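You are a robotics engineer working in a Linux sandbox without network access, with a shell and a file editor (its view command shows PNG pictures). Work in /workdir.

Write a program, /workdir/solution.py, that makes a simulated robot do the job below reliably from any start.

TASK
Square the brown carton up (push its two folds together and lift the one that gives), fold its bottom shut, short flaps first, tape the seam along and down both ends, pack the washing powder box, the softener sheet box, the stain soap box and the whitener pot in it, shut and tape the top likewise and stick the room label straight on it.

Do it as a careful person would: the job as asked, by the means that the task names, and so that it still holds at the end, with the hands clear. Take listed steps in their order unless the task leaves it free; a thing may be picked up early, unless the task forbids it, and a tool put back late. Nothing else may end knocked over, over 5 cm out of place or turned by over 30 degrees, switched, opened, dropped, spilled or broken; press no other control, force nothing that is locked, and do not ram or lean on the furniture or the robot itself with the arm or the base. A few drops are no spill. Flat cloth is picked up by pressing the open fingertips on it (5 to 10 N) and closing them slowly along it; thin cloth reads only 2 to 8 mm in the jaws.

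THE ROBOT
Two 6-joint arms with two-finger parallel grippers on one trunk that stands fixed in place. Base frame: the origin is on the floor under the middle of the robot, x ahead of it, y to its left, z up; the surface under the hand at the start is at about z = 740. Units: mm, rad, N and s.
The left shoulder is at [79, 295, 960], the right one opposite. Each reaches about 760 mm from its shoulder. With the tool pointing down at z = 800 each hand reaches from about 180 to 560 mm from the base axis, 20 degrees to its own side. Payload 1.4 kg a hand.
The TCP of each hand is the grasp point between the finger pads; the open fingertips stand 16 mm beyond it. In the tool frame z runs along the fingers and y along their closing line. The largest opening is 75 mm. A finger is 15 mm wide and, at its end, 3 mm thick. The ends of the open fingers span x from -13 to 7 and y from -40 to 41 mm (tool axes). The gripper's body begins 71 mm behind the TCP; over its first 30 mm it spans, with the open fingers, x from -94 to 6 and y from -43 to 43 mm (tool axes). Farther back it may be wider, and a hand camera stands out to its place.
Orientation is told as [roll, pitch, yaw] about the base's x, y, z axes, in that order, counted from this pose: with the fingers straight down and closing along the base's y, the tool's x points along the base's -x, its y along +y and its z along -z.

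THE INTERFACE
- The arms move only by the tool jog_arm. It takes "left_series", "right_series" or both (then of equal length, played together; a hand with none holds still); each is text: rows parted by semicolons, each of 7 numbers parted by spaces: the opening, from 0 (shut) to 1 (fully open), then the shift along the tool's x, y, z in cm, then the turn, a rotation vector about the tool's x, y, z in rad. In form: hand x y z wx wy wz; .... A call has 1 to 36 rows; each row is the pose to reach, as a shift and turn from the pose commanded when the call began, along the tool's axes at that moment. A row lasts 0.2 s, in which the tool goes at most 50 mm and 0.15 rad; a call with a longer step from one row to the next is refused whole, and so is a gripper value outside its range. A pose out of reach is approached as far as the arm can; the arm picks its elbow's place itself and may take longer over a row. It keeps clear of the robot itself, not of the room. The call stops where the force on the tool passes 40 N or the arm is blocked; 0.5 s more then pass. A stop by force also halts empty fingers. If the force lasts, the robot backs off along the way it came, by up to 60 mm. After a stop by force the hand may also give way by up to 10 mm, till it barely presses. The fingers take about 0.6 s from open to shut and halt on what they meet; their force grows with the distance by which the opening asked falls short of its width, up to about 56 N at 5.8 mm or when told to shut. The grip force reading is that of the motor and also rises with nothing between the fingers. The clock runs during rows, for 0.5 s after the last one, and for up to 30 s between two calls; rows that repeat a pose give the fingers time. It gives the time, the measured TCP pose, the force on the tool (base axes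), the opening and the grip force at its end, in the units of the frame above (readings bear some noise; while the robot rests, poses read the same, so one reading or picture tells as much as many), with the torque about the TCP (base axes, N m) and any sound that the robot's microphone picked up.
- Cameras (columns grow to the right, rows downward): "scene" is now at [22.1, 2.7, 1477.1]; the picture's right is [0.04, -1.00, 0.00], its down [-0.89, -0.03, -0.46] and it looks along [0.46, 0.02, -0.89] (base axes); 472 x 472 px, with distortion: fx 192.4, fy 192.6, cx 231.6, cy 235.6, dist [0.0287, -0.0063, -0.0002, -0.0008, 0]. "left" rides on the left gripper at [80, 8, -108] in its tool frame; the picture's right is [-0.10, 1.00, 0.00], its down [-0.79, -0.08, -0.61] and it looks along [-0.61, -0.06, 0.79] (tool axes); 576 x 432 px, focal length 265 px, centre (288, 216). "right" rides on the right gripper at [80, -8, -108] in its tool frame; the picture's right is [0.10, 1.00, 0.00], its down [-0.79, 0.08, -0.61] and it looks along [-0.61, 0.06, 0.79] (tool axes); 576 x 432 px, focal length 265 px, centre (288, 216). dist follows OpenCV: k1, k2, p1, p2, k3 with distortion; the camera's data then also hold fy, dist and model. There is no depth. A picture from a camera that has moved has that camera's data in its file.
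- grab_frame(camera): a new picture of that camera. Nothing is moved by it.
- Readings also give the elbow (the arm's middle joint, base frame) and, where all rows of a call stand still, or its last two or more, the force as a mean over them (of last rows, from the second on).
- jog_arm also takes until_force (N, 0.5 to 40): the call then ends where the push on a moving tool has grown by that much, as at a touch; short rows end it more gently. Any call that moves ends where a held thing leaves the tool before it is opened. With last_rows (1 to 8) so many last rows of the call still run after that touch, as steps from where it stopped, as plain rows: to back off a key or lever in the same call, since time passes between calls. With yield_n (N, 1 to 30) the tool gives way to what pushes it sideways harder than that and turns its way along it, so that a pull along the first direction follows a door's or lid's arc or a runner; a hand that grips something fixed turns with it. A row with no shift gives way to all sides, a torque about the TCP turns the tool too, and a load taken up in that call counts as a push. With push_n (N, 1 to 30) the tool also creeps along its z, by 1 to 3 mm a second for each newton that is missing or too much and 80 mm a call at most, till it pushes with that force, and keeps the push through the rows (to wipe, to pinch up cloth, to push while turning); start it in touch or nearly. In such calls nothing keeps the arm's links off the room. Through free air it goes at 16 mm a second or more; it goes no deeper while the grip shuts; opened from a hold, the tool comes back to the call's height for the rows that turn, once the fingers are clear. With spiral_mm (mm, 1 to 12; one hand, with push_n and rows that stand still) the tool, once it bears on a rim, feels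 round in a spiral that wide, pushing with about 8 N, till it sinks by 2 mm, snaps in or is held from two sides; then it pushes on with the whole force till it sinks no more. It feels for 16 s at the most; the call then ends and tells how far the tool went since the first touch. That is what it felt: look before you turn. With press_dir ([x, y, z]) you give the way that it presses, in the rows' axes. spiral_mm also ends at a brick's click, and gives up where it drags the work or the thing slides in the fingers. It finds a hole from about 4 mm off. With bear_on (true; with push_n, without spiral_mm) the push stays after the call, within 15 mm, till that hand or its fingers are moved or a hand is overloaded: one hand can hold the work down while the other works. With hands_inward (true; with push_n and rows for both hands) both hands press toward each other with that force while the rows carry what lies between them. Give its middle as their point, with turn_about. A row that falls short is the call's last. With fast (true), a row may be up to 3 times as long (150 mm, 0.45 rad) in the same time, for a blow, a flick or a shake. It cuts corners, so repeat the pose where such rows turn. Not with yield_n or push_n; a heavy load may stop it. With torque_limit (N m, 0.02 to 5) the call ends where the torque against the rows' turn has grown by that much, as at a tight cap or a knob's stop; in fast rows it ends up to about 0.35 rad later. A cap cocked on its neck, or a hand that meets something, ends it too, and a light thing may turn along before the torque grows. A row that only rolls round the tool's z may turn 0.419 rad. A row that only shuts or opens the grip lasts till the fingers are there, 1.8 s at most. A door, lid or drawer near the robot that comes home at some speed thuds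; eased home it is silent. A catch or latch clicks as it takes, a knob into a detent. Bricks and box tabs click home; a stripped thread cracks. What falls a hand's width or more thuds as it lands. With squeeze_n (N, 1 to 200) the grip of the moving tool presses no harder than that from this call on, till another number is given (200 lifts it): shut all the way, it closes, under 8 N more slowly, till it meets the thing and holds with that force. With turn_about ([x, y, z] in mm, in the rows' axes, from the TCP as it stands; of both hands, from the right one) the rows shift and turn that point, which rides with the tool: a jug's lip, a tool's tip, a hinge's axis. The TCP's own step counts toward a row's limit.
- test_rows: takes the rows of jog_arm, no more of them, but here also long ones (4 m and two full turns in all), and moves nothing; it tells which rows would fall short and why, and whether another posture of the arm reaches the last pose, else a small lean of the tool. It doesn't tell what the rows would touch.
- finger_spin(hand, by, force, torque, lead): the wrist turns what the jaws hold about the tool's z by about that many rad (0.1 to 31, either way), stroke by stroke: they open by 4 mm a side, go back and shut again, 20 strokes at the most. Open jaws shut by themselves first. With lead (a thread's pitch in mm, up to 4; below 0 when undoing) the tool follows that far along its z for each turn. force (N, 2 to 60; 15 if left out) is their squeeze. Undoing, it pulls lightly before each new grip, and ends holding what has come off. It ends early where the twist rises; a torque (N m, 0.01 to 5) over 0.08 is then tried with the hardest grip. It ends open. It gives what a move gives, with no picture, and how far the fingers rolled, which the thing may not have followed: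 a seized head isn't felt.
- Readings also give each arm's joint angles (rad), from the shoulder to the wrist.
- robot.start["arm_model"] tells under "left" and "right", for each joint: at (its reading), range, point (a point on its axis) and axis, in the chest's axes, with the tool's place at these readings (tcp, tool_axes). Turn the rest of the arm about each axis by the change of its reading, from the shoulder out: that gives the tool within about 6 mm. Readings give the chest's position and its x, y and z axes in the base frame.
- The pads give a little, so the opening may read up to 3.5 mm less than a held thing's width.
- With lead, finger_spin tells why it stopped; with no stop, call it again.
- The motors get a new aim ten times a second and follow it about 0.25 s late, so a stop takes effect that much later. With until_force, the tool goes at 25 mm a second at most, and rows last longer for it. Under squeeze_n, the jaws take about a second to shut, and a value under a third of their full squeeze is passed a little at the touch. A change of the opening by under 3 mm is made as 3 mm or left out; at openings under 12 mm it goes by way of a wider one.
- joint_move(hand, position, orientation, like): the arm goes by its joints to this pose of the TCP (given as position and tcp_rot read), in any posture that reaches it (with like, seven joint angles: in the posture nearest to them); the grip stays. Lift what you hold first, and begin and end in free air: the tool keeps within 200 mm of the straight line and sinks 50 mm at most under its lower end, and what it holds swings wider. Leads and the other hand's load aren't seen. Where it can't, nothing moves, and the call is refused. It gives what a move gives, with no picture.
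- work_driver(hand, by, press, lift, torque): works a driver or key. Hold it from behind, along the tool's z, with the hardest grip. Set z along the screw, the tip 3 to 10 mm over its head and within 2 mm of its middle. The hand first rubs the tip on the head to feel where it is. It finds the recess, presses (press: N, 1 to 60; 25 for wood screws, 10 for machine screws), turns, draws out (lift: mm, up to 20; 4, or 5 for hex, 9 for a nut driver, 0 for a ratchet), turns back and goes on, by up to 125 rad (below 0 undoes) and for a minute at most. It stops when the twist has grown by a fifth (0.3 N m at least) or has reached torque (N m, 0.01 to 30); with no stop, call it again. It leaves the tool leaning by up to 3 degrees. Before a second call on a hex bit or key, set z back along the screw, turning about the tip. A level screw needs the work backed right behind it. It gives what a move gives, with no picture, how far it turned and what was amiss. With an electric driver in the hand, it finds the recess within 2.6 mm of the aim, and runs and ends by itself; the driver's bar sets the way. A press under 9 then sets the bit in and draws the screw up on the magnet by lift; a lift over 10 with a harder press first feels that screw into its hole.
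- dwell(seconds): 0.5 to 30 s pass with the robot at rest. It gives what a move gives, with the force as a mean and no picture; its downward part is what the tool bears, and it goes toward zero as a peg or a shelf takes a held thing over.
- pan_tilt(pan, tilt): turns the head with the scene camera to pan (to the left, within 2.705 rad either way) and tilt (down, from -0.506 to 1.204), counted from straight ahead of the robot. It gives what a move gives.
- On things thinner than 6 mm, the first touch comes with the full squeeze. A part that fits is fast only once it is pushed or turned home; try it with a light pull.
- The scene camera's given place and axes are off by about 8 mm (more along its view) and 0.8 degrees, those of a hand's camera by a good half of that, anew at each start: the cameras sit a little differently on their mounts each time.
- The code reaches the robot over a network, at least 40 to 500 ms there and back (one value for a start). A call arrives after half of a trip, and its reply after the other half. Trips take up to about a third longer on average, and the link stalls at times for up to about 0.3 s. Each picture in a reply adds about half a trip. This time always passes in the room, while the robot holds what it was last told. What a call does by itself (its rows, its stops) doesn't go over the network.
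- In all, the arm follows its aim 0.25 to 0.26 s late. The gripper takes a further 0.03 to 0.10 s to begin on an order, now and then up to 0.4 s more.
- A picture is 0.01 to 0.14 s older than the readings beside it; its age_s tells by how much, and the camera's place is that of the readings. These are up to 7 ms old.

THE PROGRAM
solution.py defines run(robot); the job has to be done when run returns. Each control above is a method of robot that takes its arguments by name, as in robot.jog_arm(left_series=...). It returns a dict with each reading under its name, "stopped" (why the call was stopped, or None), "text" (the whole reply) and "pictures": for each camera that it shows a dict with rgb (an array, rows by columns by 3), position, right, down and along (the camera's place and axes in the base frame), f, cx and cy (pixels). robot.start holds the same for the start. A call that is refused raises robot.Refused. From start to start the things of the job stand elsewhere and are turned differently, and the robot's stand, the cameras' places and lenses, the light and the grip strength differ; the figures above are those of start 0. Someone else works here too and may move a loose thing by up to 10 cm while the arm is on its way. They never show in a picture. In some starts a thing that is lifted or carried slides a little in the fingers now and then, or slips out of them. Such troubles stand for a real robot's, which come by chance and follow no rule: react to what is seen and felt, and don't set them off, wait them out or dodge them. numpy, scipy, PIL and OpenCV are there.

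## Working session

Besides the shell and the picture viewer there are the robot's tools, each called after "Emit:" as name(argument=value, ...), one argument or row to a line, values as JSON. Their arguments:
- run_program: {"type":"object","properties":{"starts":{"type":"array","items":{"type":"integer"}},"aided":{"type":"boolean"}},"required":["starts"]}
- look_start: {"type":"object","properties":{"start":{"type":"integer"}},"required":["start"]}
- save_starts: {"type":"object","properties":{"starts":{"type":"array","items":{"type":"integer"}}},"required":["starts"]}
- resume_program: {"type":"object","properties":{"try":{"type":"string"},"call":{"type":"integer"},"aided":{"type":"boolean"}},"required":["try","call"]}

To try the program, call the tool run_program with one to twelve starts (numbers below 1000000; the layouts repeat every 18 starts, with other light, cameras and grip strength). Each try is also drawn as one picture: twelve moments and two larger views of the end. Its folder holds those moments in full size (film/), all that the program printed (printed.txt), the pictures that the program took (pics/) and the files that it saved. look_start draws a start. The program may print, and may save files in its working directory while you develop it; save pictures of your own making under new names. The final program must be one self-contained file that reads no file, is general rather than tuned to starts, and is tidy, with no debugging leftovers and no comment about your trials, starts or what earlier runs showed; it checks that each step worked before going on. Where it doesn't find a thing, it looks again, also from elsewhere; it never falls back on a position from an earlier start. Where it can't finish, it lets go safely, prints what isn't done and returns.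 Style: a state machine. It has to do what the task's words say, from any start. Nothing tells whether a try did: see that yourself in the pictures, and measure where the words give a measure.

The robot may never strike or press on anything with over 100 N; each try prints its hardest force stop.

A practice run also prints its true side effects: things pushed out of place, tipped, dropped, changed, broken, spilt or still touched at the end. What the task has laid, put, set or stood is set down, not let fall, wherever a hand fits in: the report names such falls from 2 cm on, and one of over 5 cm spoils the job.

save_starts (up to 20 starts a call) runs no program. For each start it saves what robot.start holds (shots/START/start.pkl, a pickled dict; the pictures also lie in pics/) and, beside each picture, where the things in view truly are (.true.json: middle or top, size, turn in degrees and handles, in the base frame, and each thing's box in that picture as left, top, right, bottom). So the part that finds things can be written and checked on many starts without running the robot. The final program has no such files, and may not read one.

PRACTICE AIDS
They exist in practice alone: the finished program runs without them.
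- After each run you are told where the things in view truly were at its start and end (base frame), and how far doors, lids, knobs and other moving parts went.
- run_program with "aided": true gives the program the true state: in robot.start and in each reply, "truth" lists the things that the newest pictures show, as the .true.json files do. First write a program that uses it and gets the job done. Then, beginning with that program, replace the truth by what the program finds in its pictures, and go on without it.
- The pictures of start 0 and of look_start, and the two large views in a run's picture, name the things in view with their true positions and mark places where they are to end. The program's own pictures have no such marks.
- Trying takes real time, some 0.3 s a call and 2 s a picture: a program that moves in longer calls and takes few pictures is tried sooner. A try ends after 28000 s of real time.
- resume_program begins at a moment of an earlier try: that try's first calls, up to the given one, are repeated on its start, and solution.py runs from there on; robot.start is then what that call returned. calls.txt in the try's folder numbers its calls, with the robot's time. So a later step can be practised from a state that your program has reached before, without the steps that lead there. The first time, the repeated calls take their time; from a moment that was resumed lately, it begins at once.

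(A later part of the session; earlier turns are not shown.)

Emit:
run_program(
  starts=[136,137,138,139,140,141,142,143,144,145,146,147],
)

```text
start 136: the program ran to its end; ended at 1386 s after 668 calls; force stops 0; side effects: none; picture: runs/154_start136/film.png
truly, at the start (base frame, mm): brown carton middle [440.0, -88.0, 742.0], turned -70.0 degrees; washing powder box middle [458.0, 327.0, 760.0], turned -125.0 degrees; brown carton inside top [401.0, -102.0, 818.0], turned -70.0 degrees; softener sheet box middle [528.0, 278.0, 757.0], turned -125.0 degrees; stain soap box middle [627.0, 260.0, 757.0], turned -125.0 degrees; whitener pot middle [577.0, 190.0, 764.0], turned -125.0 degrees; room label middle [722.0, -501.0, 815.0], turned -92.0 degrees; brown carton left bottom flap middle [351.0, -84.0, 748.0], turned to 0.0 degrees (shut 90.0, open 0.0); brown carton front bottom flap middle [359.0, -118.0, 742.0], turned to 0.0 degrees (shut 90.0, open 0.0); brown carton left wall middle [428.0, -55.0, 748.0], turned to 2.0 degrees (shut 90.0, open 0.0); brown carton back bottom flap middle [412.0, -258.0, 751.0], turned to 0.0 degrees (shut 90.0, open 0.0); brown carton left top flap middle [505.0, -26.0, 748.0], turned to 0.0 degrees (shut 90.0, open 0.0); brown carton back wall middle [493.0, -228.0, 751.0], turned to 178.0 degrees (shut 90.0, open 0.0); brown carton front top flap middle [521.0, -57.0, 742.0], turned to 0.0 degrees (shut 90.0, open 0.0); brown carton back top flap middle [574.0, -198.0, 751.0], turned to 0.0 degrees (shut 90.0, open 0.0); goods tray middle [530.0, 276.0, 746.0], turned -125.0 degrees
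truly, at the end (base frame, mm): brown carton middle [424.0, 28.0, 790.0], turned -17.0 degrees; washing powder box middle [397.0, -5.0, 762.0], turned 163.0 degrees; softener sheet box middle [381.0, -76.0, 759.0], turned 166.0 degrees; stain soap box middle [377.0, -75.0, 785.0], turned -106.0 degrees; whitener pot middle [400.0, -9.0, 798.0], turned -110.0 degrees; room label middle [418.0, -22.0, 840.0], turned -109.0 degrees; red tape gun middle [492.0, -488.0, 769.0], turned 5.0 degrees; goods tray middle [530.0, 276.0, 746.0], turned -125.0 degrees
truly, parts that move: brown carton left bottom flap turns from 90 (shut) to 0 (open) degrees: 0 at the start, -17.9 to 153.8 on the way, 89.7 at the end; brown carton front bottom flap turns from 90 (shut) to 0 (open) degrees: 0 at the start, -13.3 to 90.4 on the way, 90 at the end; brown carton left wall turns from 90 (shut) to 0 (open) degrees: 2 at the start, 2 to 135 on the way, 87.4 at the end; brown carton back bottom flap turns from 90 (shut) to 0 (open) degrees: 0 at the start, -1.3 to 90.5 on the way, 90 at the end; brown carton left top flap turns from 90 (shut) to 0 (open) degrees: 0 at the start, -100.9 to 100.3 on the way, 90 at the end; brown carton back wall turns from 90 (shut) to 0 (open) degrees: 178 at the start, 45 to 178 on the way, 92.6 at the end; brown carton front top flap turns from 90 (shut) to 0 (open) degrees: 0 at the start, -1.6 to 90.4 on the way, 90.3 at the end; brown carton back top flap turns from 90 (shut) to 0 (open) degrees: 0 at the start, 0 to 90.3 on the way, 90.2 at the end
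The job is done.

start 137: the program ran to its end; ended at 1292 s after 683 calls; force stops 0; side effects: none; picture: runs/154_start137/film.png
truly, at the start (base frame, mm): brown carton middle [417.0, 17.0, 742.0], turned -82.0 degrees; washing powder box middle [493.0, 278.0, 760.0], turned 6.0 degrees; brown carton inside top [376.0, 11.0, 818.0], turned -82.0 degrees; softener sheet box middle [485.0, 363.0, 757.0], turned 6.0 degrees; stain soap box middle [433.0, 449.0, 757.0], turned 6.0 degrees; whitener pot middle [518.0, 457.0, 764.0], turned 6.0 degrees; room label middle [632.0, -403.0, 815.0], turned -91.0 degrees; brown carton front bottom flap middle [332.0, 4.0, 742.0], turned to 0.0 degrees (shut 90.0, open 0.0); brown carton back bottom flap middle [354.0, -144.0, 751.0], turned to 0.0 degrees (shut 90.0, open 0.0); brown carton left bottom flap middle [331.0, 40.0, 748.0], turned to 0.0 degrees (shut 90.0, open 0.0); brown carton back wall middle [439.0, -131.0, 751.0], turned to 178.0 degrees (shut 90.0, open 0.0); brown carton left wall middle [412.0, 52.0, 748.0], turned to 2.0 degrees (shut 90.0, open 0.0); brown carton front top flap middle [503.0, 29.0, 742.0], turned to 0.0 degrees (shut 90.0, open 0.0); brown carton back top flap middle [525.0, -119.0, 751.0], turned to 0.0 degrees (shut 90.0, open 0.0); brown carton left top flap middle [494.0, 64.0, 748.0], turned to 0.0 degrees (shut 90.0, open 0.0); red tape gun middle [416.0, -402.0, 769.0], turned 22.0 degrees
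truly, at the end (base frame, mm): brown carton middle [415.0, 56.0, 790.0], turned -15.0 degrees; washing powder box middle [391.0, 23.0, 762.0], turned -14.0 degrees; softener sheet box middle [375.0, -49.0, 759.0], turned -13.0 degrees; stain soap box middle [371.0, -46.0, 785.0], turned 75.0 degrees; whitener pot middle [386.0, 20.0, 798.0], turned -3.0 degrees; room label middle [411.0, 9.0, 840.0], turned -106.0 degrees; red tape gun middle [412.0, -401.0, 769.0], turned 22.0 degrees; goods tray middle [484.0, 366.0, 746.0], turned 6.0 degrees
truly, parts that move: brown carton front bottom flap turns from 90 (shut) to 0 (open) degrees: 0 at the start, -12.8 to 90.4 on the way, 90 at the end; brown carton back bottom flap turns from 90 (shut) to 0 (open) degrees: 0 at the start, -2.3 to 90.4 on the way, 90 at the end; brown carton left bottom flap turns from 90 (shut) to 0 (open) degrees: 0 at the start, -18.7 to 154.8 on the way, 89.7 at the end; brown carton back wall turns from 90 (shut) to 0 (open) degrees: 178 at the start, 45 to 178 on the way, 92.6 at the end; brown carton left wall turns from 90 (shut) to 0 (open) degrees: 2 at the start, 2 to 135 on the way, 87.4 at the end; brown carton front top flap turns from 90 (shut) to 0 (open) degrees: 0 at the start, -2.4 to 90.4 on the way, 90.3 at the end; brown carton back top flap turns from 90 (shut) to 0 (open) degrees: 0 at the start, 0 to 90.3 on the way, 90.2 at the end; brown carton left top flap turns from 90 (shut) to 0 (open) degrees: 0 at the start, -99.2 to 100.2 on the way, 90 at the end
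The job is done.

start 138: the program ran to its end; ended at 1337 s after 675 calls; force stops 0; side effects: none; picture: runs/154_start138/film.png
truly, at the start (base frame, mm): brown carton middle [335.0, 14.0, 742.0], turned -97.0 degrees; washing powder box middle [558.0, 283.0, 760.0], turned 77.0 degrees; brown carton inside top [293.0, 19.0, 818.0], turned -97.0 degrees; softener sheet box middle [475.0, 302.0, 757.0], turned 77.0 degrees; stain soap box middle [377.0, 280.0, 757.0], turned 77.0 degrees; whitener pot middle [396.0, 364.0, 764.0], turned 77.0 degrees; room label middle [576.0, -403.0, 815.0], turned -82.0 degrees; brown carton back bottom flap middle [230.0, -124.0, 751.0], turned to 0.0 degrees (shut 90.0, open 0.0); brown carton front bottom flap middle [249.0, 24.0, 742.0], turned to 0.0 degrees (shut 90.0, open 0.0); brown carton back wall middle [316.0, -135.0, 751.0], turned to 178.0 degrees (shut 90.0, open 0.0); brown carton left bottom flap middle [257.0, 59.0, 748.0], turned to 0.0 degrees (shut 90.0, open 0.0); brown carton left wall middle [339.0, 48.0, 748.0], turned to 2.0 degrees (shut 90.0, open 0.0); brown carton back top flap middle [402.0, -146.0, 751.0], turned to 0.0 degrees (shut 90.0, open 0.0); brown carton front top flap middle [420.0, 3.0, 742.0], turned to 0.0 degrees (shut 90.0, open 0.0); brown carton left top flap middle [421.0, 38.0, 748.0], turned to 0.0 degrees (shut 90.0, open 0.0); red tape gun middle [341.0, -372.0, 769.0], turned -3.0 degrees
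truly, at the end (base frame, mm): brown carton middle [433.0, 50.0, 790.0], turned -14.0 degrees; washing powder box middle [413.0, 12.0, 763.0], turned 166.0 degrees; softener sheet box middle [397.0, -54.0, 759.0], turned 170.0 degrees; stain soap box middle [396.0, -52.0, 785.0], turned 80.0 degrees; whitener pot middle [408.0, 15.0, 799.0], turned 89.0 degrees; room label middle [428.0, 7.0, 840.0], turned -103.0 degrees; red tape gun middle [345.0, -374.0, 769.0], turned -2.0 degrees; goods tray middle [473.0, 302.0, 746.0], turned 77.0 degrees; label feeder middle [602.0, -399.0, 777.0], turned -82.0 degrees
truly, parts that move: brown carton back bottom flap turns from 90 (shut) to 0 (open) degrees: 0 at the start, -1.4 to 90.4 on the way, 90 at the end; brown carton front bottom flap turns from 90 (shut) to 0 (open) degrees: 0 at the start, -13.3 to 90.5 on the way, 90 at the end; brown carton back wall turns from 90 (shut) to 0 (open) degrees: 178 at the start, 45 to 178 on the way, 92.4 at the end; brown carton left bottom flap turns from 90 (shut) to 0 (open) degrees: 0 at the start, -18.7 to 155.4 on the way, 89.7 at the end; brown carton left wall turns from 90 (shut) to 0 (open) degrees: 2 at the start, 2 to 135 on the way, 87.6 at the end; brown carton back top flap turns from 90 (shut) to 0 (open) degrees: 0 at the start, 0 to 90.3 on the way, 90.2 at the end; brown carton front top flap turns from 90 (shut) to 0 (open) degrees: 0 at the start, -2.5 to 90.3 on the way, 90.3 at the end; brown carton left top flap turns from 90 (shut) to 0 (open) degrees: 0 at the start, -100.8 to 100.3 on the way, 90 at the end
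The job is done.

start 139: the program ran to its end; ended at 1478 s after 689 calls; force stops 0; side effects: none; picture: runs/154_start139/film.png
truly, at the start (base frame, mm): brown carton middle [390.0, -6.0, 742.0], turned -92.0 degrees; washing powder box middle [384.0, 212.0, 760.0], turned -20.0 degrees; brown carton inside top [348.0, -5.0, 818.0], turned -92.0 degrees; softener sheet box middle [413.0, 292.0, 757.0], turned -20.0 degrees; stain soap box middle [404.0, 392.0, 757.0], turned -20.0 degrees; whitener pot middle [485.0, 363.0, 764.0], turned -20.0 degrees; room label middle [628.0, -446.0, 815.0], turned -79.0 degrees; brown carton back bottom flap middle [299.0, -153.0, 751.0], turned to 0.0 degrees (shut 90.0, open 0.0); brown carton front bottom flap middle [304.0, -3.0, 742.0], turned to 0.0 degrees (shut 90.0, open 0.0); brown carton left bottom flap middle [309.0, 32.0, 748.0], turned to 0.0 degrees (shut 90.0, open 0.0); brown carton back wall middle [385.0, -156.0, 751.0], turned to 178.0 degrees (shut 90.0, open 0.0); brown carton left wall middle [392.0, 29.0, 748.0], turned to 2.0 degrees (shut 90.0, open 0.0); brown carton back top flap middle [471.0, -159.0, 751.0], turned to 0.0 degrees (shut 90.0, open 0.0); brown carton front top flap middle [477.0, -9.0, 742.0], turned to 0.0 degrees (shut 90.0, open 0.0); brown carton left top flap middle [474.0, 26.0, 748.0], turned to 0.0 degrees (shut 90.0, open 0.0); goods tray middle [414.0, 295.0, 746.0], turned -20.0 degrees
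truly, at the end (base frame, mm): brown carton middle [417.0, 58.0, 790.0], turned -13.0 degrees; washing powder box middle [396.0, 22.0, 762.0], turned -12.0 degrees; softener sheet box middle [383.0, -50.0, 759.0], turned -12.0 degrees; stain soap box middle [385.0, -44.0, 785.0], turned -104.0 degrees; whitener pot middle [405.0, 18.0, 798.0], turned -24.0 degrees; room label middle [417.0, 14.0, 840.0], turned -103.0 degrees; red tape gun middle [400.0, -399.0, 769.0], turned 10.0 degrees; goods tray middle [414.0, 295.0, 746.0], turned -20.0 degrees
truly, parts that move: brown carton back bottom flap turns from 90 (shut) to 0 (open) degrees: 0 at the start, -3.8 to 90.4 on the way, 90 at the end; brown carton front bottom flap turns from 90 (shut) to 0 (open) degrees: 0 at the start, -13.9 to 90.4 on the way, 90 at the end; brown carton left bottom flap turns from 90 (shut) to 0 (open) degrees: 0 at the start, -19.2 to 158 on the way, 89.7 at the end; brown carton back wall turns from 90 (shut) to 0 (open) degrees: 178 at the start, 45 to 178 on the way, 92.6 at the end; brown carton left wall turns from 90 (shut) to 0 (open) degrees: 2 at the start, 2 to 135 on the way, 87.4 at the end; brown carton back top flap turns from 90 (shut) to 0 (open) degrees: 0 at the start, 0 to 90.3 on the way, 90.2 at the end; brown carton front top flap turns from 90 (shut) to 0 (open) degrees: 0 at the start, -3.3 to 90.3 on the way, 90.3 at the end; brown carton left top flap turns from 90 (shut) to 0 (open) degrees: 0 at the start, -101.1 to 115.9 on the way, 90 at the end
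The job is done.

start 140: the program ran to its end; ended at 1333 s after 677 calls; force stops 0; side effects: none; picture: runs/154_start140/film.png
truly, at the start (base frame, mm): brown carton middle [407.0, -31.0, 742.0], turned -95.0 degrees; washing powder box middle [547.0, 277.0, 760.0], turned 100.0 degrees; brown carton inside top [365.0, -28.0, 818.0], turned -95.0 degrees; softener sheet box middle [463.0, 263.0, 757.0], turned 100.0 degrees; stain soap box middle [381.0, 204.0, 757.0], turned 100.0 degrees; whitener pot middle [366.0, 289.0, 764.0], turned 100.0 degrees; room label middle [619.0, -370.0, 815.0], turned -90.0 degrees; goods tray middle [460.0, 262.0, 746.0], turned 100.0 degrees; red tape gun middle [416.0, -380.0, 769.0], turned 0.0 degrees; brown carton left bottom flap middle [328.0, 11.0, 748.0], turned to 0.0 degrees (shut 90.0, open 0.0); brown carton left wall middle [410.0, 4.0, 748.0], turned to 2.0 degrees (shut 90.0, open 0.0); brown carton front bottom flap middle [321.0, -24.0, 742.0], turned to 0.0 degrees (shut 90.0, open 0.0); brown carton left top flap middle [492.0, -4.0, 748.0], turned to 0.0 degrees (shut 90.0, open 0.0); brown carton right bottom flap middle [308.0, -208.0, 744.0], turned to -0.0 degrees (shut 90.0, open 0.0); brown carton right wall middle [390.0, -216.0, 744.0], turned to 2.0 degrees (shut 90.0, open 0.0); brown carton back bottom flap middle [307.0, -173.0, 751.0], turned to 0.0 degrees (shut 90.0, open 0.0)
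truly, at the end (base frame, mm): brown carton middle [421.0, 46.0, 790.0], turned -16.0 degrees; washing powder box middle [397.0, 9.0, 762.0], turned 165.0 degrees; softener sheet box middle [378.0, -57.0, 759.0], turned 166.0 degrees; stain soap box middle [377.0, -54.0, 785.0], turned 76.0 degrees; whitener pot middle [392.0, 10.0, 798.0], turned 114.0 degrees; room label middle [412.0, 3.0, 840.0], turned -108.0 degrees; red tape gun middle [415.0, -378.0, 769.0], turned -1.0 degrees; goods tray middle [460.0, 262.0, 746.0], turned 100.0 degrees; brown carton back wall middle [384.0, -103.0, 790.0], turned to 92.4 degrees (shut 90.0, open 0.0)
truly, parts that move: brown carton left bottom flap turns from 90 (shut) to 0 (open) degrees: 0 at the start, -18.1 to 158.9 on the way, 89.7 at the end; brown carton left wall turns from 90 (shut) to 0 (open) degrees: 2 at the start, 2 to 135 on the way, 87.6 at the end; brown carton front bottom flap turns from 90 (shut) to 0 (open) degrees: 0 at the start, -14.5 to 90.4 on the way, 90 at the end; brown carton left top flap turns from 90 (shut) to 0 (open) degrees: 0 at the start, -98.4 to 100.3 on the way, 90 at the end; brown carton right bottom flap turns from 90 (shut) to 0 (open) degrees: -0 at the start, -0 to 152 on the way, 89.7 at the end; brown carton right wall turns from 90 (shut) to 0 (open) degrees: 2 at the start, 2 to 135 on the way, 87.6 at the end; brown carton back bottom flap turns from 90 (shut) to 0 (open) degrees: 0 at the start, -0.1 to 90.4 on the way, 90 at the end; brown carton back wall turns from 90 (shut) to 0 (open) degrees: 178 at the start, 45 to 178 on the way, 92.4 at the end
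The job is done.

start 141: the program ran to its end; ended at 1250 s after 696 calls; force stops 0; side effects: none; picture: runs/154_start141/film.png
truly, at the start (base frame, mm): brown carton middle [435.0, -13.0, 742.0], turned -88.0 degrees; washing powder box middle [415.0, 300.0, 760.0], turned -87.0 degrees; brown carton inside top [393.0, -14.0, 818.0], turned -88.0 degrees; softener sheet box middle [500.0, 305.0, 757.0], turned -87.0 degrees; stain soap box middle [588.0, 353.0, 757.0], turned -87.0 degrees; whitener pot middle [593.0, 267.0, 764.0], turned -87.0 degrees; room label middle [624.0, -381.0, 815.0], turned -94.0 degrees; brown carton front bottom flap middle [349.0, -16.0, 742.0], turned to 0.0 degrees (shut 90.0, open 0.0); brown carton back bottom flap middle [355.0, -166.0, 751.0], turned to 0.0 degrees (shut 90.0, open 0.0); brown carton left bottom flap middle [352.0, 19.0, 748.0], turned to 0.0 degrees (shut 90.0, open 0.0); brown carton back wall middle [441.0, -162.0, 751.0], turned to 178.0 degrees (shut 90.0, open 0.0); brown carton left wall middle [434.0, 22.0, 748.0], turned to 2.0 degrees (shut 90.0, open 0.0); brown carton front top flap middle [522.0, -9.0, 742.0], turned to 0.0 degrees (shut 90.0, open 0.0); brown carton left top flap middle [516.0, 26.0, 748.0], turned to 0.0 degrees (shut 90.0, open 0.0); brown carton back top flap middle [528.0, -159.0, 751.0], turned to 0.0 degrees (shut 90.0, open 0.0); red tape gun middle [393.0, -385.0, 769.0], turned 8.0 degrees
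truly, at the end (base frame, mm): brown carton middle [423.0, 49.0, 790.0], turned -16.0 degrees; washing powder box middle [400.0, 14.0, 762.0], turned -15.0 degrees; softener sheet box middle [381.0, -53.0, 759.0], turned -12.0 degrees; stain soap box middle [381.0, -54.0, 785.0], turned -104.0 degrees; whitener pot middle [399.0, 15.0, 798.0], turned -74.0 degrees; room label middle [418.0, 2.0, 840.0], turned -107.0 degrees; red tape gun middle [391.0, -385.0, 769.0], turned 8.0 degrees; goods tray middle [503.0, 305.0, 746.0], turned -87.0 degrees
truly, parts that move: brown carton front bottom flap turns from 90 (shut) to 0 (open) degrees: 0 at the start, -13.1 to 90.4 on the way, 90 at the end; brown carton back bottom flap turns from 90 (shut) to 0 (open) degrees: 0 at the start, -3.4 to 90.3 on the way, 90 at the end; brown carton left bottom flap turns from 90 (shut) to 0 (open) degrees: 0 at the start, -18.2 to 156.9 on the way, 89.7 at the end; brown carton back wall turns from 90 (shut) to 0 (open) degrees: 178 at the start, 45 to 178 on the way, 92.6 at the end; brown carton left wall turns from 90 (shut) to 0 (open) degrees: 2 at the start, 2 to 135 on the way, 87.4 at the end; brown carton front top flap turns from 90 (shut) to 0 (open) degrees: 0 at the start, -1.8 to 90.4 on the way, 90.3 at the end; brown carton left top flap turns from 90 (shut) to 0 (open) degrees: 0 at the start, -100.1 to 100.3 on the way, 90 at the end; brown carton back top flap turns from 90 (shut) to 0 (open) degrees: 0 at the start, 0 to 90.3 on the way, 90.2 at the end
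pick_good: the whitener pot is not in the hand
The job is done.

start 142: the program ran to its end; ended at 1413 s after 672 calls; force stops 0; side effects: none; picture: runs/154_start142/film.png
truly, at the start (base frame, mm): brown carton middle [456.0, -47.0, 742.0], turned -105.0 degrees; washing powder box middle [554.0, 195.0, 760.0], turned 40.0 degrees; brown carton inside top [415.0, -36.0, 818.0], turned -105.0 degrees; softener sheet box middle [499.0, 261.0, 757.0], turned 40.0 degrees; stain soap box middle [408.0, 303.0, 757.0], turned 40.0 degrees; whitener pot middle [474.0, 358.0, 764.0], turned 40.0 degrees; room label middle [721.0, -442.0, 815.0], turned -113.0 degrees; brown carton back bottom flap middle [333.0, -169.0, 751.0], turned to 0.0 degrees (shut 90.0, open 0.0); brown carton front bottom flap middle [373.0, -25.0, 742.0], turned to 0.0 degrees (shut 90.0, open 0.0); brown carton left bottom flap middle [385.0, 8.0, 748.0], turned to 0.0 degrees (shut 90.0, open 0.0); brown carton back wall middle [417.0, -192.0, 751.0], turned to 178.0 degrees (shut 90.0, open 0.0); brown carton left wall middle [465.0, -13.0, 748.0], turned to 2.0 degrees (shut 90.0, open 0.0); brown carton back top flap middle [500.0, -214.0, 751.0], turned to 0.0 degrees (shut 90.0, open 0.0); brown carton front top flap middle [539.0, -70.0, 742.0], turned to 0.0 degrees (shut 90.0, open 0.0); brown carton left top flap middle [545.0, -35.0, 748.0], turned to 0.0 degrees (shut 90.0, open 0.0); goods tray middle [497.0, 263.0, 746.0], turned 40.0 degrees
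truly, at the end (base frame, mm): brown carton middle [399.0, 48.0, 790.0], turned -15.0 degrees; washing powder box middle [372.0, 12.0, 762.0], turned -15.0 degrees; softener sheet box middle [357.0, -55.0, 759.0], turned -15.0 degrees; stain soap box middle [354.0, -54.0, 785.0], turned 74.0 degrees; whitener pot middle [370.0, 10.0, 798.0], turned 55.0 degrees; room label middle [389.0, -4.0, 840.0], turned -106.0 degrees; red tape gun middle [470.0, -423.0, 769.0], turned 11.0 degrees; goods tray middle [497.0, 264.0, 746.0], turned 40.0 degrees
truly, parts that move: brown carton back bottom flap turns from 90 (shut) to 0 (open) degrees: 0 at the start, -1.3 to 90.4 on the way, 90 at the end; brown carton front bottom flap turns from 90 (shut) to 0 (open) degrees: 0 at the start, -13.3 to 90.4 on the way, 90 at the end; brown carton left bottom flap turns from 90 (shut) to 0 (open) degrees: 0 at the start, -18.5 to 152 on the way, 89.7 at the end; brown carton back wall turns from 90 (shut) to 0 (open) degrees: 178 at the start, 45 to 178 on the way, 92.5 at the end; brown carton left wall turns from 90 (shut) to 0 (open) degrees: 2 at the start, 2 to 135 on the way, 87.5 at the end; brown carton back top flap turns from 90 (shut) to 0 (open) degrees: 0 at the start, 0 to 90.3 on the way, 90.2 at the end; brown carton front top flap turns from 90 (shut) to 0 (open) degrees: 0 at the start, -1.6 to 90.3 on the way, 90.3 at the end; brown carton left top flap turns from 90 (shut) to 0 (open) degrees: 0 at the start, -100.2 to 100.2 on the way, 90 at the end
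The job is done.

start 143: the program ran to its end; ended at 1482 s after 689 calls; force stops 0; side effects: none; picture: runs/154_start143/film.png
truly, at the start (base frame, mm): brown carton middle [430.0, -36.0, 742.0], turned -93.0 degrees; washing powder box middle [553.0, 327.0, 760.0], turned 108.0 degrees; brown carton inside top [388.0, -34.0, 818.0], turned -93.0 degrees; softener sheet box middle [472.0, 300.0, 757.0], turned 108.0 degrees; stain soap box middle [399.0, 230.0, 757.0], turned 108.0 degrees; whitener pot middle [372.0, 312.0, 764.0], turned 108.0 degrees; goods tray middle [469.0, 299.0, 746.0], turned 108.0 degrees; brown carton front bottom flap middle [344.0, -32.0, 742.0], turned to 0.0 degrees (shut 90.0, open 0.0); brown carton left bottom flap middle [349.0, 3.0, 748.0], turned to 0.0 degrees (shut 90.0, open 0.0); brown carton back bottom flap middle [337.0, -182.0, 751.0], turned to 0.0 degrees (shut 90.0, open 0.0); brown carton left wall middle [432.0, -1.0, 748.0], turned to 2.0 degrees (shut 90.0, open 0.0); brown carton back wall middle [423.0, -186.0, 751.0], turned to 178.0 degrees (shut 90.0, open 0.0); brown carton left top flap middle [514.0, -5.0, 748.0], turned to 0.0 degrees (shut 90.0, open 0.0); brown carton front top flap middle [516.0, -40.0, 742.0], turned to 0.0 degrees (shut 90.0, open 0.0); brown carton back top flap middle [509.0, -190.0, 751.0], turned to 0.0 degrees (shut 90.0, open 0.0)
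truly, at the end (base frame, mm): brown carton middle [424.0, 27.0, 790.0], turned -18.0 degrees; washing powder box middle [395.0, -12.0, 762.0], turned 166.0 degrees; softener sheet box middle [381.0, -80.0, 759.0], turned 165.0 degrees; stain soap box middle [380.0, -77.0, 785.0], turned 74.0 degrees; whitener pot middle [396.0, -16.0, 798.0], turned 126.0 degrees; room label middle [420.0, -21.0, 840.0], turned -110.0 degrees; red tape gun middle [461.0, -422.0, 769.0], turned 2.0 degrees; goods tray middle [469.0, 299.0, 746.0], turned 108.0 degrees
truly, parts that move: brown carton front bottom flap turns from 90 (shut) to 0 (open) degrees: 0 at the start, -14 to 90.3 on the way, 90 at the end; brown carton left bottom flap turns from 90 (shut) to 0 (open) degrees: 0 at the start, -18.6 to 151 on the way, 89.7 at the end; brown carton back bottom flap turns from 90 (shut) to 0 (open) degrees: 0 at the start, -4 to 90.4 on the way, 90 at the end; brown carton left wall turns from 90 (shut) to 0 (open) degrees: 2 at the start, 2 to 135 on the way, 87.4 at the end; brown carton back wall turns from 90 (shut) to 0 (open) degrees: 178 at the start, 45 to 178 on the way, 92.6 at the end; brown carton left top flap turns from 90 (shut) to 0 (open) degrees: 0 at the start, -104.6 to 100.4 on the way, 89.9 at the end; brown carton front top flap turns from 90 (shut) to 0 (open) degrees: 0 at the start, -0.1 to 90.3 on the way, 90.3 at the end; brown carton back top flap turns from 90 (shut) to 0 (open) degrees: 0 at the start, -1.1 to 90.3 on the way, 90.2 at the end
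open_carton: a finger slipped over its fold
The job is done.

start 144: the program ran to its end; ended at 1503 s after 697 calls; force stops 0; side effects: none; picture: runs/154_start144/film.png
truly, at the start (base frame, mm): brown carton middle [308.0, -19.0, 742.0], turned -90.0 degrees; washing powder box middle [401.0, 391.0, 760.0], turned 145.0 degrees; brown carton inside top [266.0, -19.0, 818.0], turned -90.0 degrees; softener sheet box middle [352.0, 321.0, 757.0], turned 145.0 degrees; stain soap box middle [335.0, 222.0, 757.0], turned 145.0 degrees; whitener pot middle [264.0, 271.0, 764.0], turned 145.0 degrees; room label middle [550.0, -365.0, 815.0], turned -108.0 degrees; goods tray middle [350.0, 319.0, 746.0], turned 145.0 degrees; brown carton front bottom flap middle [222.0, -18.0, 742.0], turned to 0.0 degrees (shut 90.0, open 0.0); brown carton left bottom flap middle [226.0, 17.0, 748.0], turned to 0.0 degrees (shut 90.0, open 0.0); brown carton left wall middle [308.0, 16.0, 748.0], turned to 2.0 degrees (shut 90.0, open 0.0); brown carton back bottom flap middle [221.0, -168.0, 751.0], turned to 0.0 degrees (shut 90.0, open 0.0); brown carton back wall middle [307.0, -169.0, 751.0], turned to 178.0 degrees (shut 90.0, open 0.0); brown carton left top flap middle [391.0, 16.0, 748.0], turned to 0.0 degrees (shut 90.0, open 0.0); brown carton front top flap middle [395.0, -19.0, 742.0], turned to 0.0 degrees (shut 90.0, open 0.0); brown carton back top flap middle [394.0, -169.0, 751.0], turned to 0.0 degrees (shut 90.0, open 0.0)
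truly, at the end (base frame, mm): brown carton middle [409.0, 49.0, 790.0], turned -15.0 degrees; washing powder box middle [382.0, 15.0, 762.0], turned 165.0 degrees; softener sheet box middle [367.0, -53.0, 759.0], turned 167.0 degrees; stain soap box middle [366.0, -53.0, 785.0], turned 80.0 degrees; whitener pot middle [385.0, 13.0, 798.0], turned -159.0 degrees; room label middle [405.0, 1.0, 840.0], turned -107.0 degrees; red tape gun middle [321.0, -382.0, 769.0], turned -26.0 degrees; goods tray middle [350.0, 319.0, 746.0], turned 145.0 degrees; label feeder middle [575.0, -373.0, 777.0], turned -108.0 degrees
truly, parts that move: brown carton front bottom flap turns from 90 (shut) to 0 (open) degrees: 0 at the start, -14.1 to 90.4 on the way, 90 at the end; brown carton left bottom flap turns from 90 (shut) to 0 (open) degrees: 0 at the start, -18.7 to 154 on the way, 89.7 at the end; brown carton left wall turns from 90 (shut) to 0 (open) degrees: 2 at the start, 2 to 135 on the way, 88 at the end; brown carton back bottom flap turns from 90 (shut) to 0 (open) degrees: 0 at the start, -2 to 90.5 on the way, 90 at the end; brown carton back wall turns from 90 (shut) to 0 (open) degrees: 178 at the start, 45 to 178 on the way, 92 at the end; brown carton left top flap turns from 90 (shut) to 0 (open) degrees: 0 at the start, -99 to 100.2 on the way, 90 at the end; brown carton front top flap turns from 90 (shut) to 0 (open) degrees: 0 at the start, -1.5 to 90.4 on the way, 90.3 at the end; brown carton back top flap turns from 90 (shut) to 0 (open) degrees: 0 at the start, 0 to 90.4 on the way, 90.2 at the end
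The job is done.

start 145: the program ran to its end; ended at 1346 s after 767 calls; force stops 0; side effects: none; picture: runs/154_start145/film.png
truly, at the start (base frame, mm): brown carton middle [422.0, -61.0, 742.0], turned -83.0 degrees; washing powder box middle [496.0, 240.0, 760.0], turned -41.0 degrees; brown carton inside top [380.0, -67.0, 818.0], turned -83.0 degrees; softener sheet box middle [551.0, 305.0, 757.0], turned -41.0 degrees; stain soap box middle [577.0, 402.0, 757.0], turned -41.0 degrees; whitener pot middle [643.0, 346.0, 764.0], turned -41.0 degrees; room label middle [680.0, -435.0, 815.0], turned -94.0 degrees; brown carton front bottom flap middle [337.0, -72.0, 742.0], turned to 0.0 degrees (shut 90.0, open 0.0); brown carton left bottom flap middle [336.0, -37.0, 748.0], turned to 0.0 degrees (shut 90.0, open 0.0); brown carton back bottom flap middle [355.0, -221.0, 751.0], turned to 0.0 degrees (shut 90.0, open 0.0); brown carton left wall middle [418.0, -27.0, 748.0], turned to 2.0 degrees (shut 90.0, open 0.0); brown carton back wall middle [441.0, -210.0, 751.0], turned to 178.0 degrees (shut 90.0, open 0.0); brown carton left top flap middle [499.0, -16.0, 748.0], turned to 0.0 degrees (shut 90.0, open 0.0); brown carton front top flap middle [508.0, -50.0, 742.0], turned to 0.0 degrees (shut 90.0, open 0.0); goods tray middle [553.0, 307.0, 746.0], turned -41.0 degrees; brown carton back top flap middle [527.0, -199.0, 751.0], turned to 0.0 degrees (shut 90.0, open 0.0)
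truly, at the end (base frame, mm): brown carton middle [400.0, 46.0, 790.0], turned -6.0 degrees; washing powder box middle [384.0, 6.0, 763.0], turned -5.0 degrees; softener sheet box middle [376.0, -63.0, 759.0], turned -8.0 degrees; stain soap box middle [380.0, -59.0, 785.0], turned -98.0 degrees; whitener pot middle [379.0, 6.0, 799.0], turned -19.0 degrees; room label middle [398.0, -1.0, 840.0], turned -96.0 degrees; red tape gun middle [454.0, -474.0, 769.0], turned 4.0 degrees
truly, parts that move: brown carton front bottom flap turns from 90 (shut) to 0 (open) degrees: 0 at the start, -15.4 to 90.4 on the way, 90 at the end; brown carton left bottom flap turns from 90 (shut) to 0 (open) degrees: 0 at the start, -18.7 to 155.5 on the way, 89.7 at the end; brown carton back bottom flap turns from 90 (shut) to 0 (open) degrees: 0 at the start, -0.6 to 90.4 on the way, 90 at the end; brown carton left wall turns from 90 (shut) to 0 (open) degrees: 2 at the start, 2 to 135 on the way, 87.4 at the end; brown carton back wall turns from 90 (shut) to 0 (open) degrees: 178 at the start, 45 to 178 on the way, 92.6 at the end; brown carton left top flap turns from 90 (shut) to 0 (open) degrees: 0 at the start, -101 to 100.3 on the way, 90 at the end; brown carton front top flap turns from 90 (shut) to 0 (open) degrees: 0 at the start, -3.2 to 90.3 on the way, 90.3 at the end; brown carton back top flap turns from 90 (shut) to 0 (open) degrees: 0 at the start, 0 to 90.3 on the way, 90.2 at the end
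hold_far_flap: the right hand cannot reach [557. -31. 922.]
hold_far_flap: the right hand cannot reach [556. -30. 922.]
hold_far_flap: the right hand cannot reach [556. -32. 922.]
bend_near_flap_out: the right hand cannot reach [556. -92. 950.]
The job is done.

start 146: the program ran to its end; ended at 1338 s after 682 calls; force stops 0; side effects: none; picture: runs/154_start146/film.png
truly, at the start (base frame, mm): brown carton middle [336.0, -58.0, 742.0], turned -65.0 degrees; washing powder box middle [423.0, 281.0, 760.0], turned 121.0 degrees; brown carton inside top [298.0, -75.0, 818.0], turned -65.0 degrees; softener sheet box middle [350.0, 237.0, 757.0], turned 121.0 degrees; stain soap box middle [294.0, 154.0, 757.0], turned 121.0 degrees; whitener pot middle [250.0, 227.0, 764.0], turned 121.0 degrees; room label middle [631.0, -426.0, 815.0], turned -95.0 degrees; brown carton left wall middle [321.0, -26.0, 748.0], turned to 2.0 degrees (shut 90.0, open 0.0); brown carton left bottom flap middle [247.0, -60.0, 748.0], turned to 0.0 degrees (shut 90.0, open 0.0); brown carton front bottom flap middle [258.0, -94.0, 742.0], turned to 0.0 degrees (shut 90.0, open 0.0); brown carton back wall middle [399.0, -194.0, 751.0], turned to 178.0 degrees (shut 90.0, open 0.0); brown carton back bottom flap middle [321.0, -230.0, 751.0], turned to 0.0 degrees (shut 90.0, open 0.0); brown carton left top flap middle [396.0, 9.0, 748.0], turned to 0.0 degrees (shut 90.0, open 0.0); brown carton front top flap middle [414.0, -22.0, 742.0], turned to 0.0 degrees (shut 90.0, open 0.0); goods tray middle [347.0, 236.0, 746.0], turned 121.0 degrees; brown carton back top flap middle [477.0, -158.0, 751.0], turned to 0.0 degrees (shut 90.0, open 0.0)
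truly, at the end (base frame, mm): brown carton middle [415.0, 41.0, 790.0], turned -14.0 degrees; washing powder box middle [393.0, 5.0, 762.0], turned 167.0 degrees; softener sheet box middle [378.0, -67.0, 759.0], turned 165.0 degrees; stain soap box middle [378.0, -62.0, 785.0], turned 80.0 degrees; whitener pot middle [394.0, 3.0, 798.0], turned 176.0 degrees; room label middle [404.0, -6.0, 840.0], turned -104.0 degrees; red tape gun middle [370.0, -472.0, 769.0], turned 15.0 degrees; goods tray middle [346.0, 241.0, 746.0], turned 119.0 degrees
truly, parts that move: brown carton left wall turns from 90 (shut) to 0 (open) degrees: 2 at the start, 2 to 135 on the way, 87.4 at the end; brown carton left bottom flap turns from 90 (shut) to 0 (open) degrees: 0 at the start, -18.6 to 149.2 on the way, 89.7 at the end; brown carton front bottom flap turns from 90 (shut) to 0 (open) degrees: 0 at the start, -16.6 to 90.3 on the way, 90 at the end; brown carton back wall turns from 90 (shut) to 0 (open) degrees: 178 at the start, 45 to 178 on the way, 92.6 at the end; brown carton back bottom flap turns from 90 (shut) to 0 (open) degrees: 0 at the start, 0 to 90.3 on the way, 90 at the end; brown carton left top flap turns from 90 (shut) to 0 (open) degrees: 0 at the start, -98.2 to 116.3 on the way, 90 at the end; brown carton front top flap turns from 90 (shut) to 0 (open) degrees: 0 at the start, -1.1 to 90.4 on the way, 90.3 at the end; brown carton back top flap turns from 90 (shut) to 0 (open) degrees: 0 at the start, 0 to 90.3 on the way, 90.2 at the end
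The job is done.

start 147: the program ran to its end; ended at 636 s after 307 calls; force stops 0; side effects: none; picture: runs/154_start147/film.png
truly, at the start (base frame, mm): brown carton middle [377.0, -31.0, 742.0], turned -86.0 degrees; washing powder box middle [410.0, 239.0, 760.0], turned 102.0 degrees; brown carton inside top [335.0, -33.0, 818.0], turned -86.0 degrees; softener sheet box middle [327.0, 221.0, 757.0], turned 102.0 degrees; stain soap box middle [247.0, 159.0, 757.0], turned 102.0 degrees; whitener pot middle [229.0, 243.0, 764.0], turned 102.0 degrees; room label middle [620.0, -360.0, 815.0], turned -88.0 degrees; goods tray middle [324.0, 220.0, 746.0], turned 102.0 degrees; brown carton back bottom flap middle [300.0, -186.0, 751.0], turned to 0.0 degrees (shut 90.0, open 0.0); brown carton back wall middle [386.0, -180.0, 751.0], turned to 178.0 degrees (shut 90.0, open 0.0); brown carton front bottom flap middle [291.0, -36.0, 742.0], turned to 0.0 degrees (shut 90.0, open 0.0); brown carton left wall middle [375.0, 4.0, 748.0], turned to 2.0 degrees (shut 90.0, open 0.0); brown carton left bottom flap middle [293.0, -1.0, 748.0], turned to 0.0 degrees (shut 90.0, open 0.0); brown carton left top flap middle [457.0, 9.0, 748.0], turned to 0.0 degrees (shut 90.0, open 0.0); brown carton back top flap middle [473.0, -175.0, 751.0], turned to 0.0 degrees (shut 90.0, open 0.0); brown carton front top flap middle [463.0, -25.0, 742.0], turned to 0.0 degrees (shut 90.0, open 0.0)
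truly, at the end (base frame, mm): washing powder box middle [410.0, 239.0, 760.0], turned 102.0 degrees; brown carton inside top [396.0, -34.0, 906.0], turned -178.0 degrees; softener sheet box middle [327.0, 221.0, 757.0], turned 102.0 degrees; stain soap box middle [247.0, 159.0, 757.0], turned 102.0 degrees; whitener pot middle [229.0, 243.0, 764.0], turned 102.0 degrees; room label middle [620.0, -360.0, 815.0], turned -88.0 degrees; red tape gun middle [201.0, -615.0, 767.0], turned 85.0 degrees; goods tray middle [324.0, 220.0, 746.0], turned 102.0 degrees; brown carton back wall middle [392.0, -111.0, 864.0], turned to 92.6 degrees (shut 90.0, open 0.0); brown carton back bottom flap middle [391.0, -81.0, 936.0], turned to 51.7 degrees (shut 90.0, open 0.0)
truly, parts that move: brown carton back bottom flap turns from 90 (shut) to 0 (open) degrees: 0 at the start, -1.9 to 90.4 on the way, 51.7 at the end; brown carton back wall turns from 90 (shut) to 0 (open) degrees: 178 at the start, 45 to 178 on the way, 92.6 at the end; brown carton front bottom flap turns from 90 (shut) to 0 (open) degrees: 0 at the start, -14.1 to 90.4 on the way, 51.7 at the end; brown carton left wall turns from 90 (shut) to 0 (open) degrees: 2 at the start, 2 to 135 on the way, 87.4 at the end; brown carton left bottom flap turns from 90 (shut) to 0 (open) degrees: 0 at the start, -19.3 to 154.6 on the way, 93.6 at the end; brown carton left top flap turns from 90 (shut) to 0 (open) degrees: 0 at the start, 0 to 0 on the way, -0 at the end; brown carton back top flap turns from 90 (shut) to 0 (open) degrees: 0 at the start, 0 to 0.4 on the way, 0.4 at the end; brown carton front top flap turns from 90 (shut) to 0 (open) degrees: 0 at the start, -0.2 to 2.9 on the way, 0.3 at the end
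tape_far_end: the gun sits badly in the hand
lay_gun_down: the gun slipped out of the hand
take_gun: the tape gun is not where it was
take_gun: the right hand missed the handle
take_gun: the tape gun is not where it was
take_gun: the tape gun is not where it was
take_gun: the tape gun is not where it was
take_gun: the tape gun is not where it was
take_gun: the tape gun is not where it was
Not done: taping its bottom; packing the four goods; shutting its top; taping its top; sticking the label on straight.
```

```bash
cd /workdir; python tmp/ends.py 154; cp tmp/o.png tmp/ends154.png; cat tmp/ends.py; ls runs/154_start147/pics | grep png | tr '\n' ' '; grep -n grab runs/154_start147/calls.txt | tail -28 | tr '\n' ';'
```

```text
import sys,glob,json,cv2,numpy as np
ims=[]
for r in sorted(glob.glob('/workdir/runs/%s_start*'%sys.argv[1])):
    f=sorted(glob.glob(r+'/pics/*scene.png'),key=lambda s:int(s.split('/')[-1].split('_')[0]))[-1]
    im=cv2.imread(f); c=cv2.resize(im[190:280,190:280],None,fx=3.5,fy=3.5,interpolation=cv2.INTER_CUBIC)
    cv2.putText(c,r.split('start')[1],(4,16),0,.55,(0,0,255),2); ims.append(c)
while len(ims)%4: ims.append(ims[0]*0)
cv2.imwrite('/workdir/tmp/o.png',np.vstack([np.hstack(ims[i:i+4]) for i in range(0,len(ims),4)]))
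000_left.png 000_right.png 000_scene.png 006_scene.png 008_scene.png 009_scene.png 013_left.png 016_left.png 018_left.png 021_left.png 024_left.png 030_right.png 032_right.png 036_right.png 040_right.png 042_right.png 045_scene.png 047_scene.png 048_scene.png 059_scene.png 061_left.png 064_left.png 066_left.png 069_left.png 071_left.png 074_left.png 076_left.png 081_right.png 084_right.png 086_right.png 089_right.png 091_right.png 093_right.png 096_right.png 098_scene.png 100_scene.png 101_scene.png 103_scene.png 105_right.png 115_scene.png 116_scene.png 125_scene.png 152_scene.png 160_scene.png 170_scene.png 223_scene.png 240_scene.png 242_scene.png 243_scene.png 245_right.png 251_right.png 257_right.png 270_scene.png 271_scene.png 273_right.png 279_scene.png 280_scene.png 282_right.png 292_scene.png 293_scene.png 295_right.png 301_scene.png 302_scene.png 304_right.png 310_scene.png 311_scene.png 313_right.png 319_scene.png 320_scene.png 322_right.png 328_scene.png 329_scene.png 331_right.png 194:194 394.1 s grab_frame;210:210 422.3 s grab_frame;212:212 426.9 s grab_frame;213:213 427.3 s grab_frame;215:215 431.2 s grab_frame;221:221 438.0 s grab_frame;226:226 456.6 s grab_frame;238:238 486.6 s grab_frame;239:239 487.0 s grab_frame;241:241 490.4 s grab_frame;247:247 506.6 s grab_frame;248:248 507.1 s grab_frame;250:250 510.4 s grab_frame;260:260 531.8 s grab_frame;261:261 532.2 s grab_frame;263:263 535.3 s grab_frame;269:269 551.2 s grab_frame;270:270 551.7 s grab_frame;272:272 554.8 s grab_frame;278:278 570.9 s grab_frame;279:279 571.3 s grab_frame;281:281 574.5 s grab_frame;287:287 590.3 s grab_frame;288:288 590.7 s grab_frame;290:290 593.9 s grab_frame;296:296 609.8 s grab_frame;297:297 610.2 s grab_frame;299:299 613.3 s grab_frame;
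```

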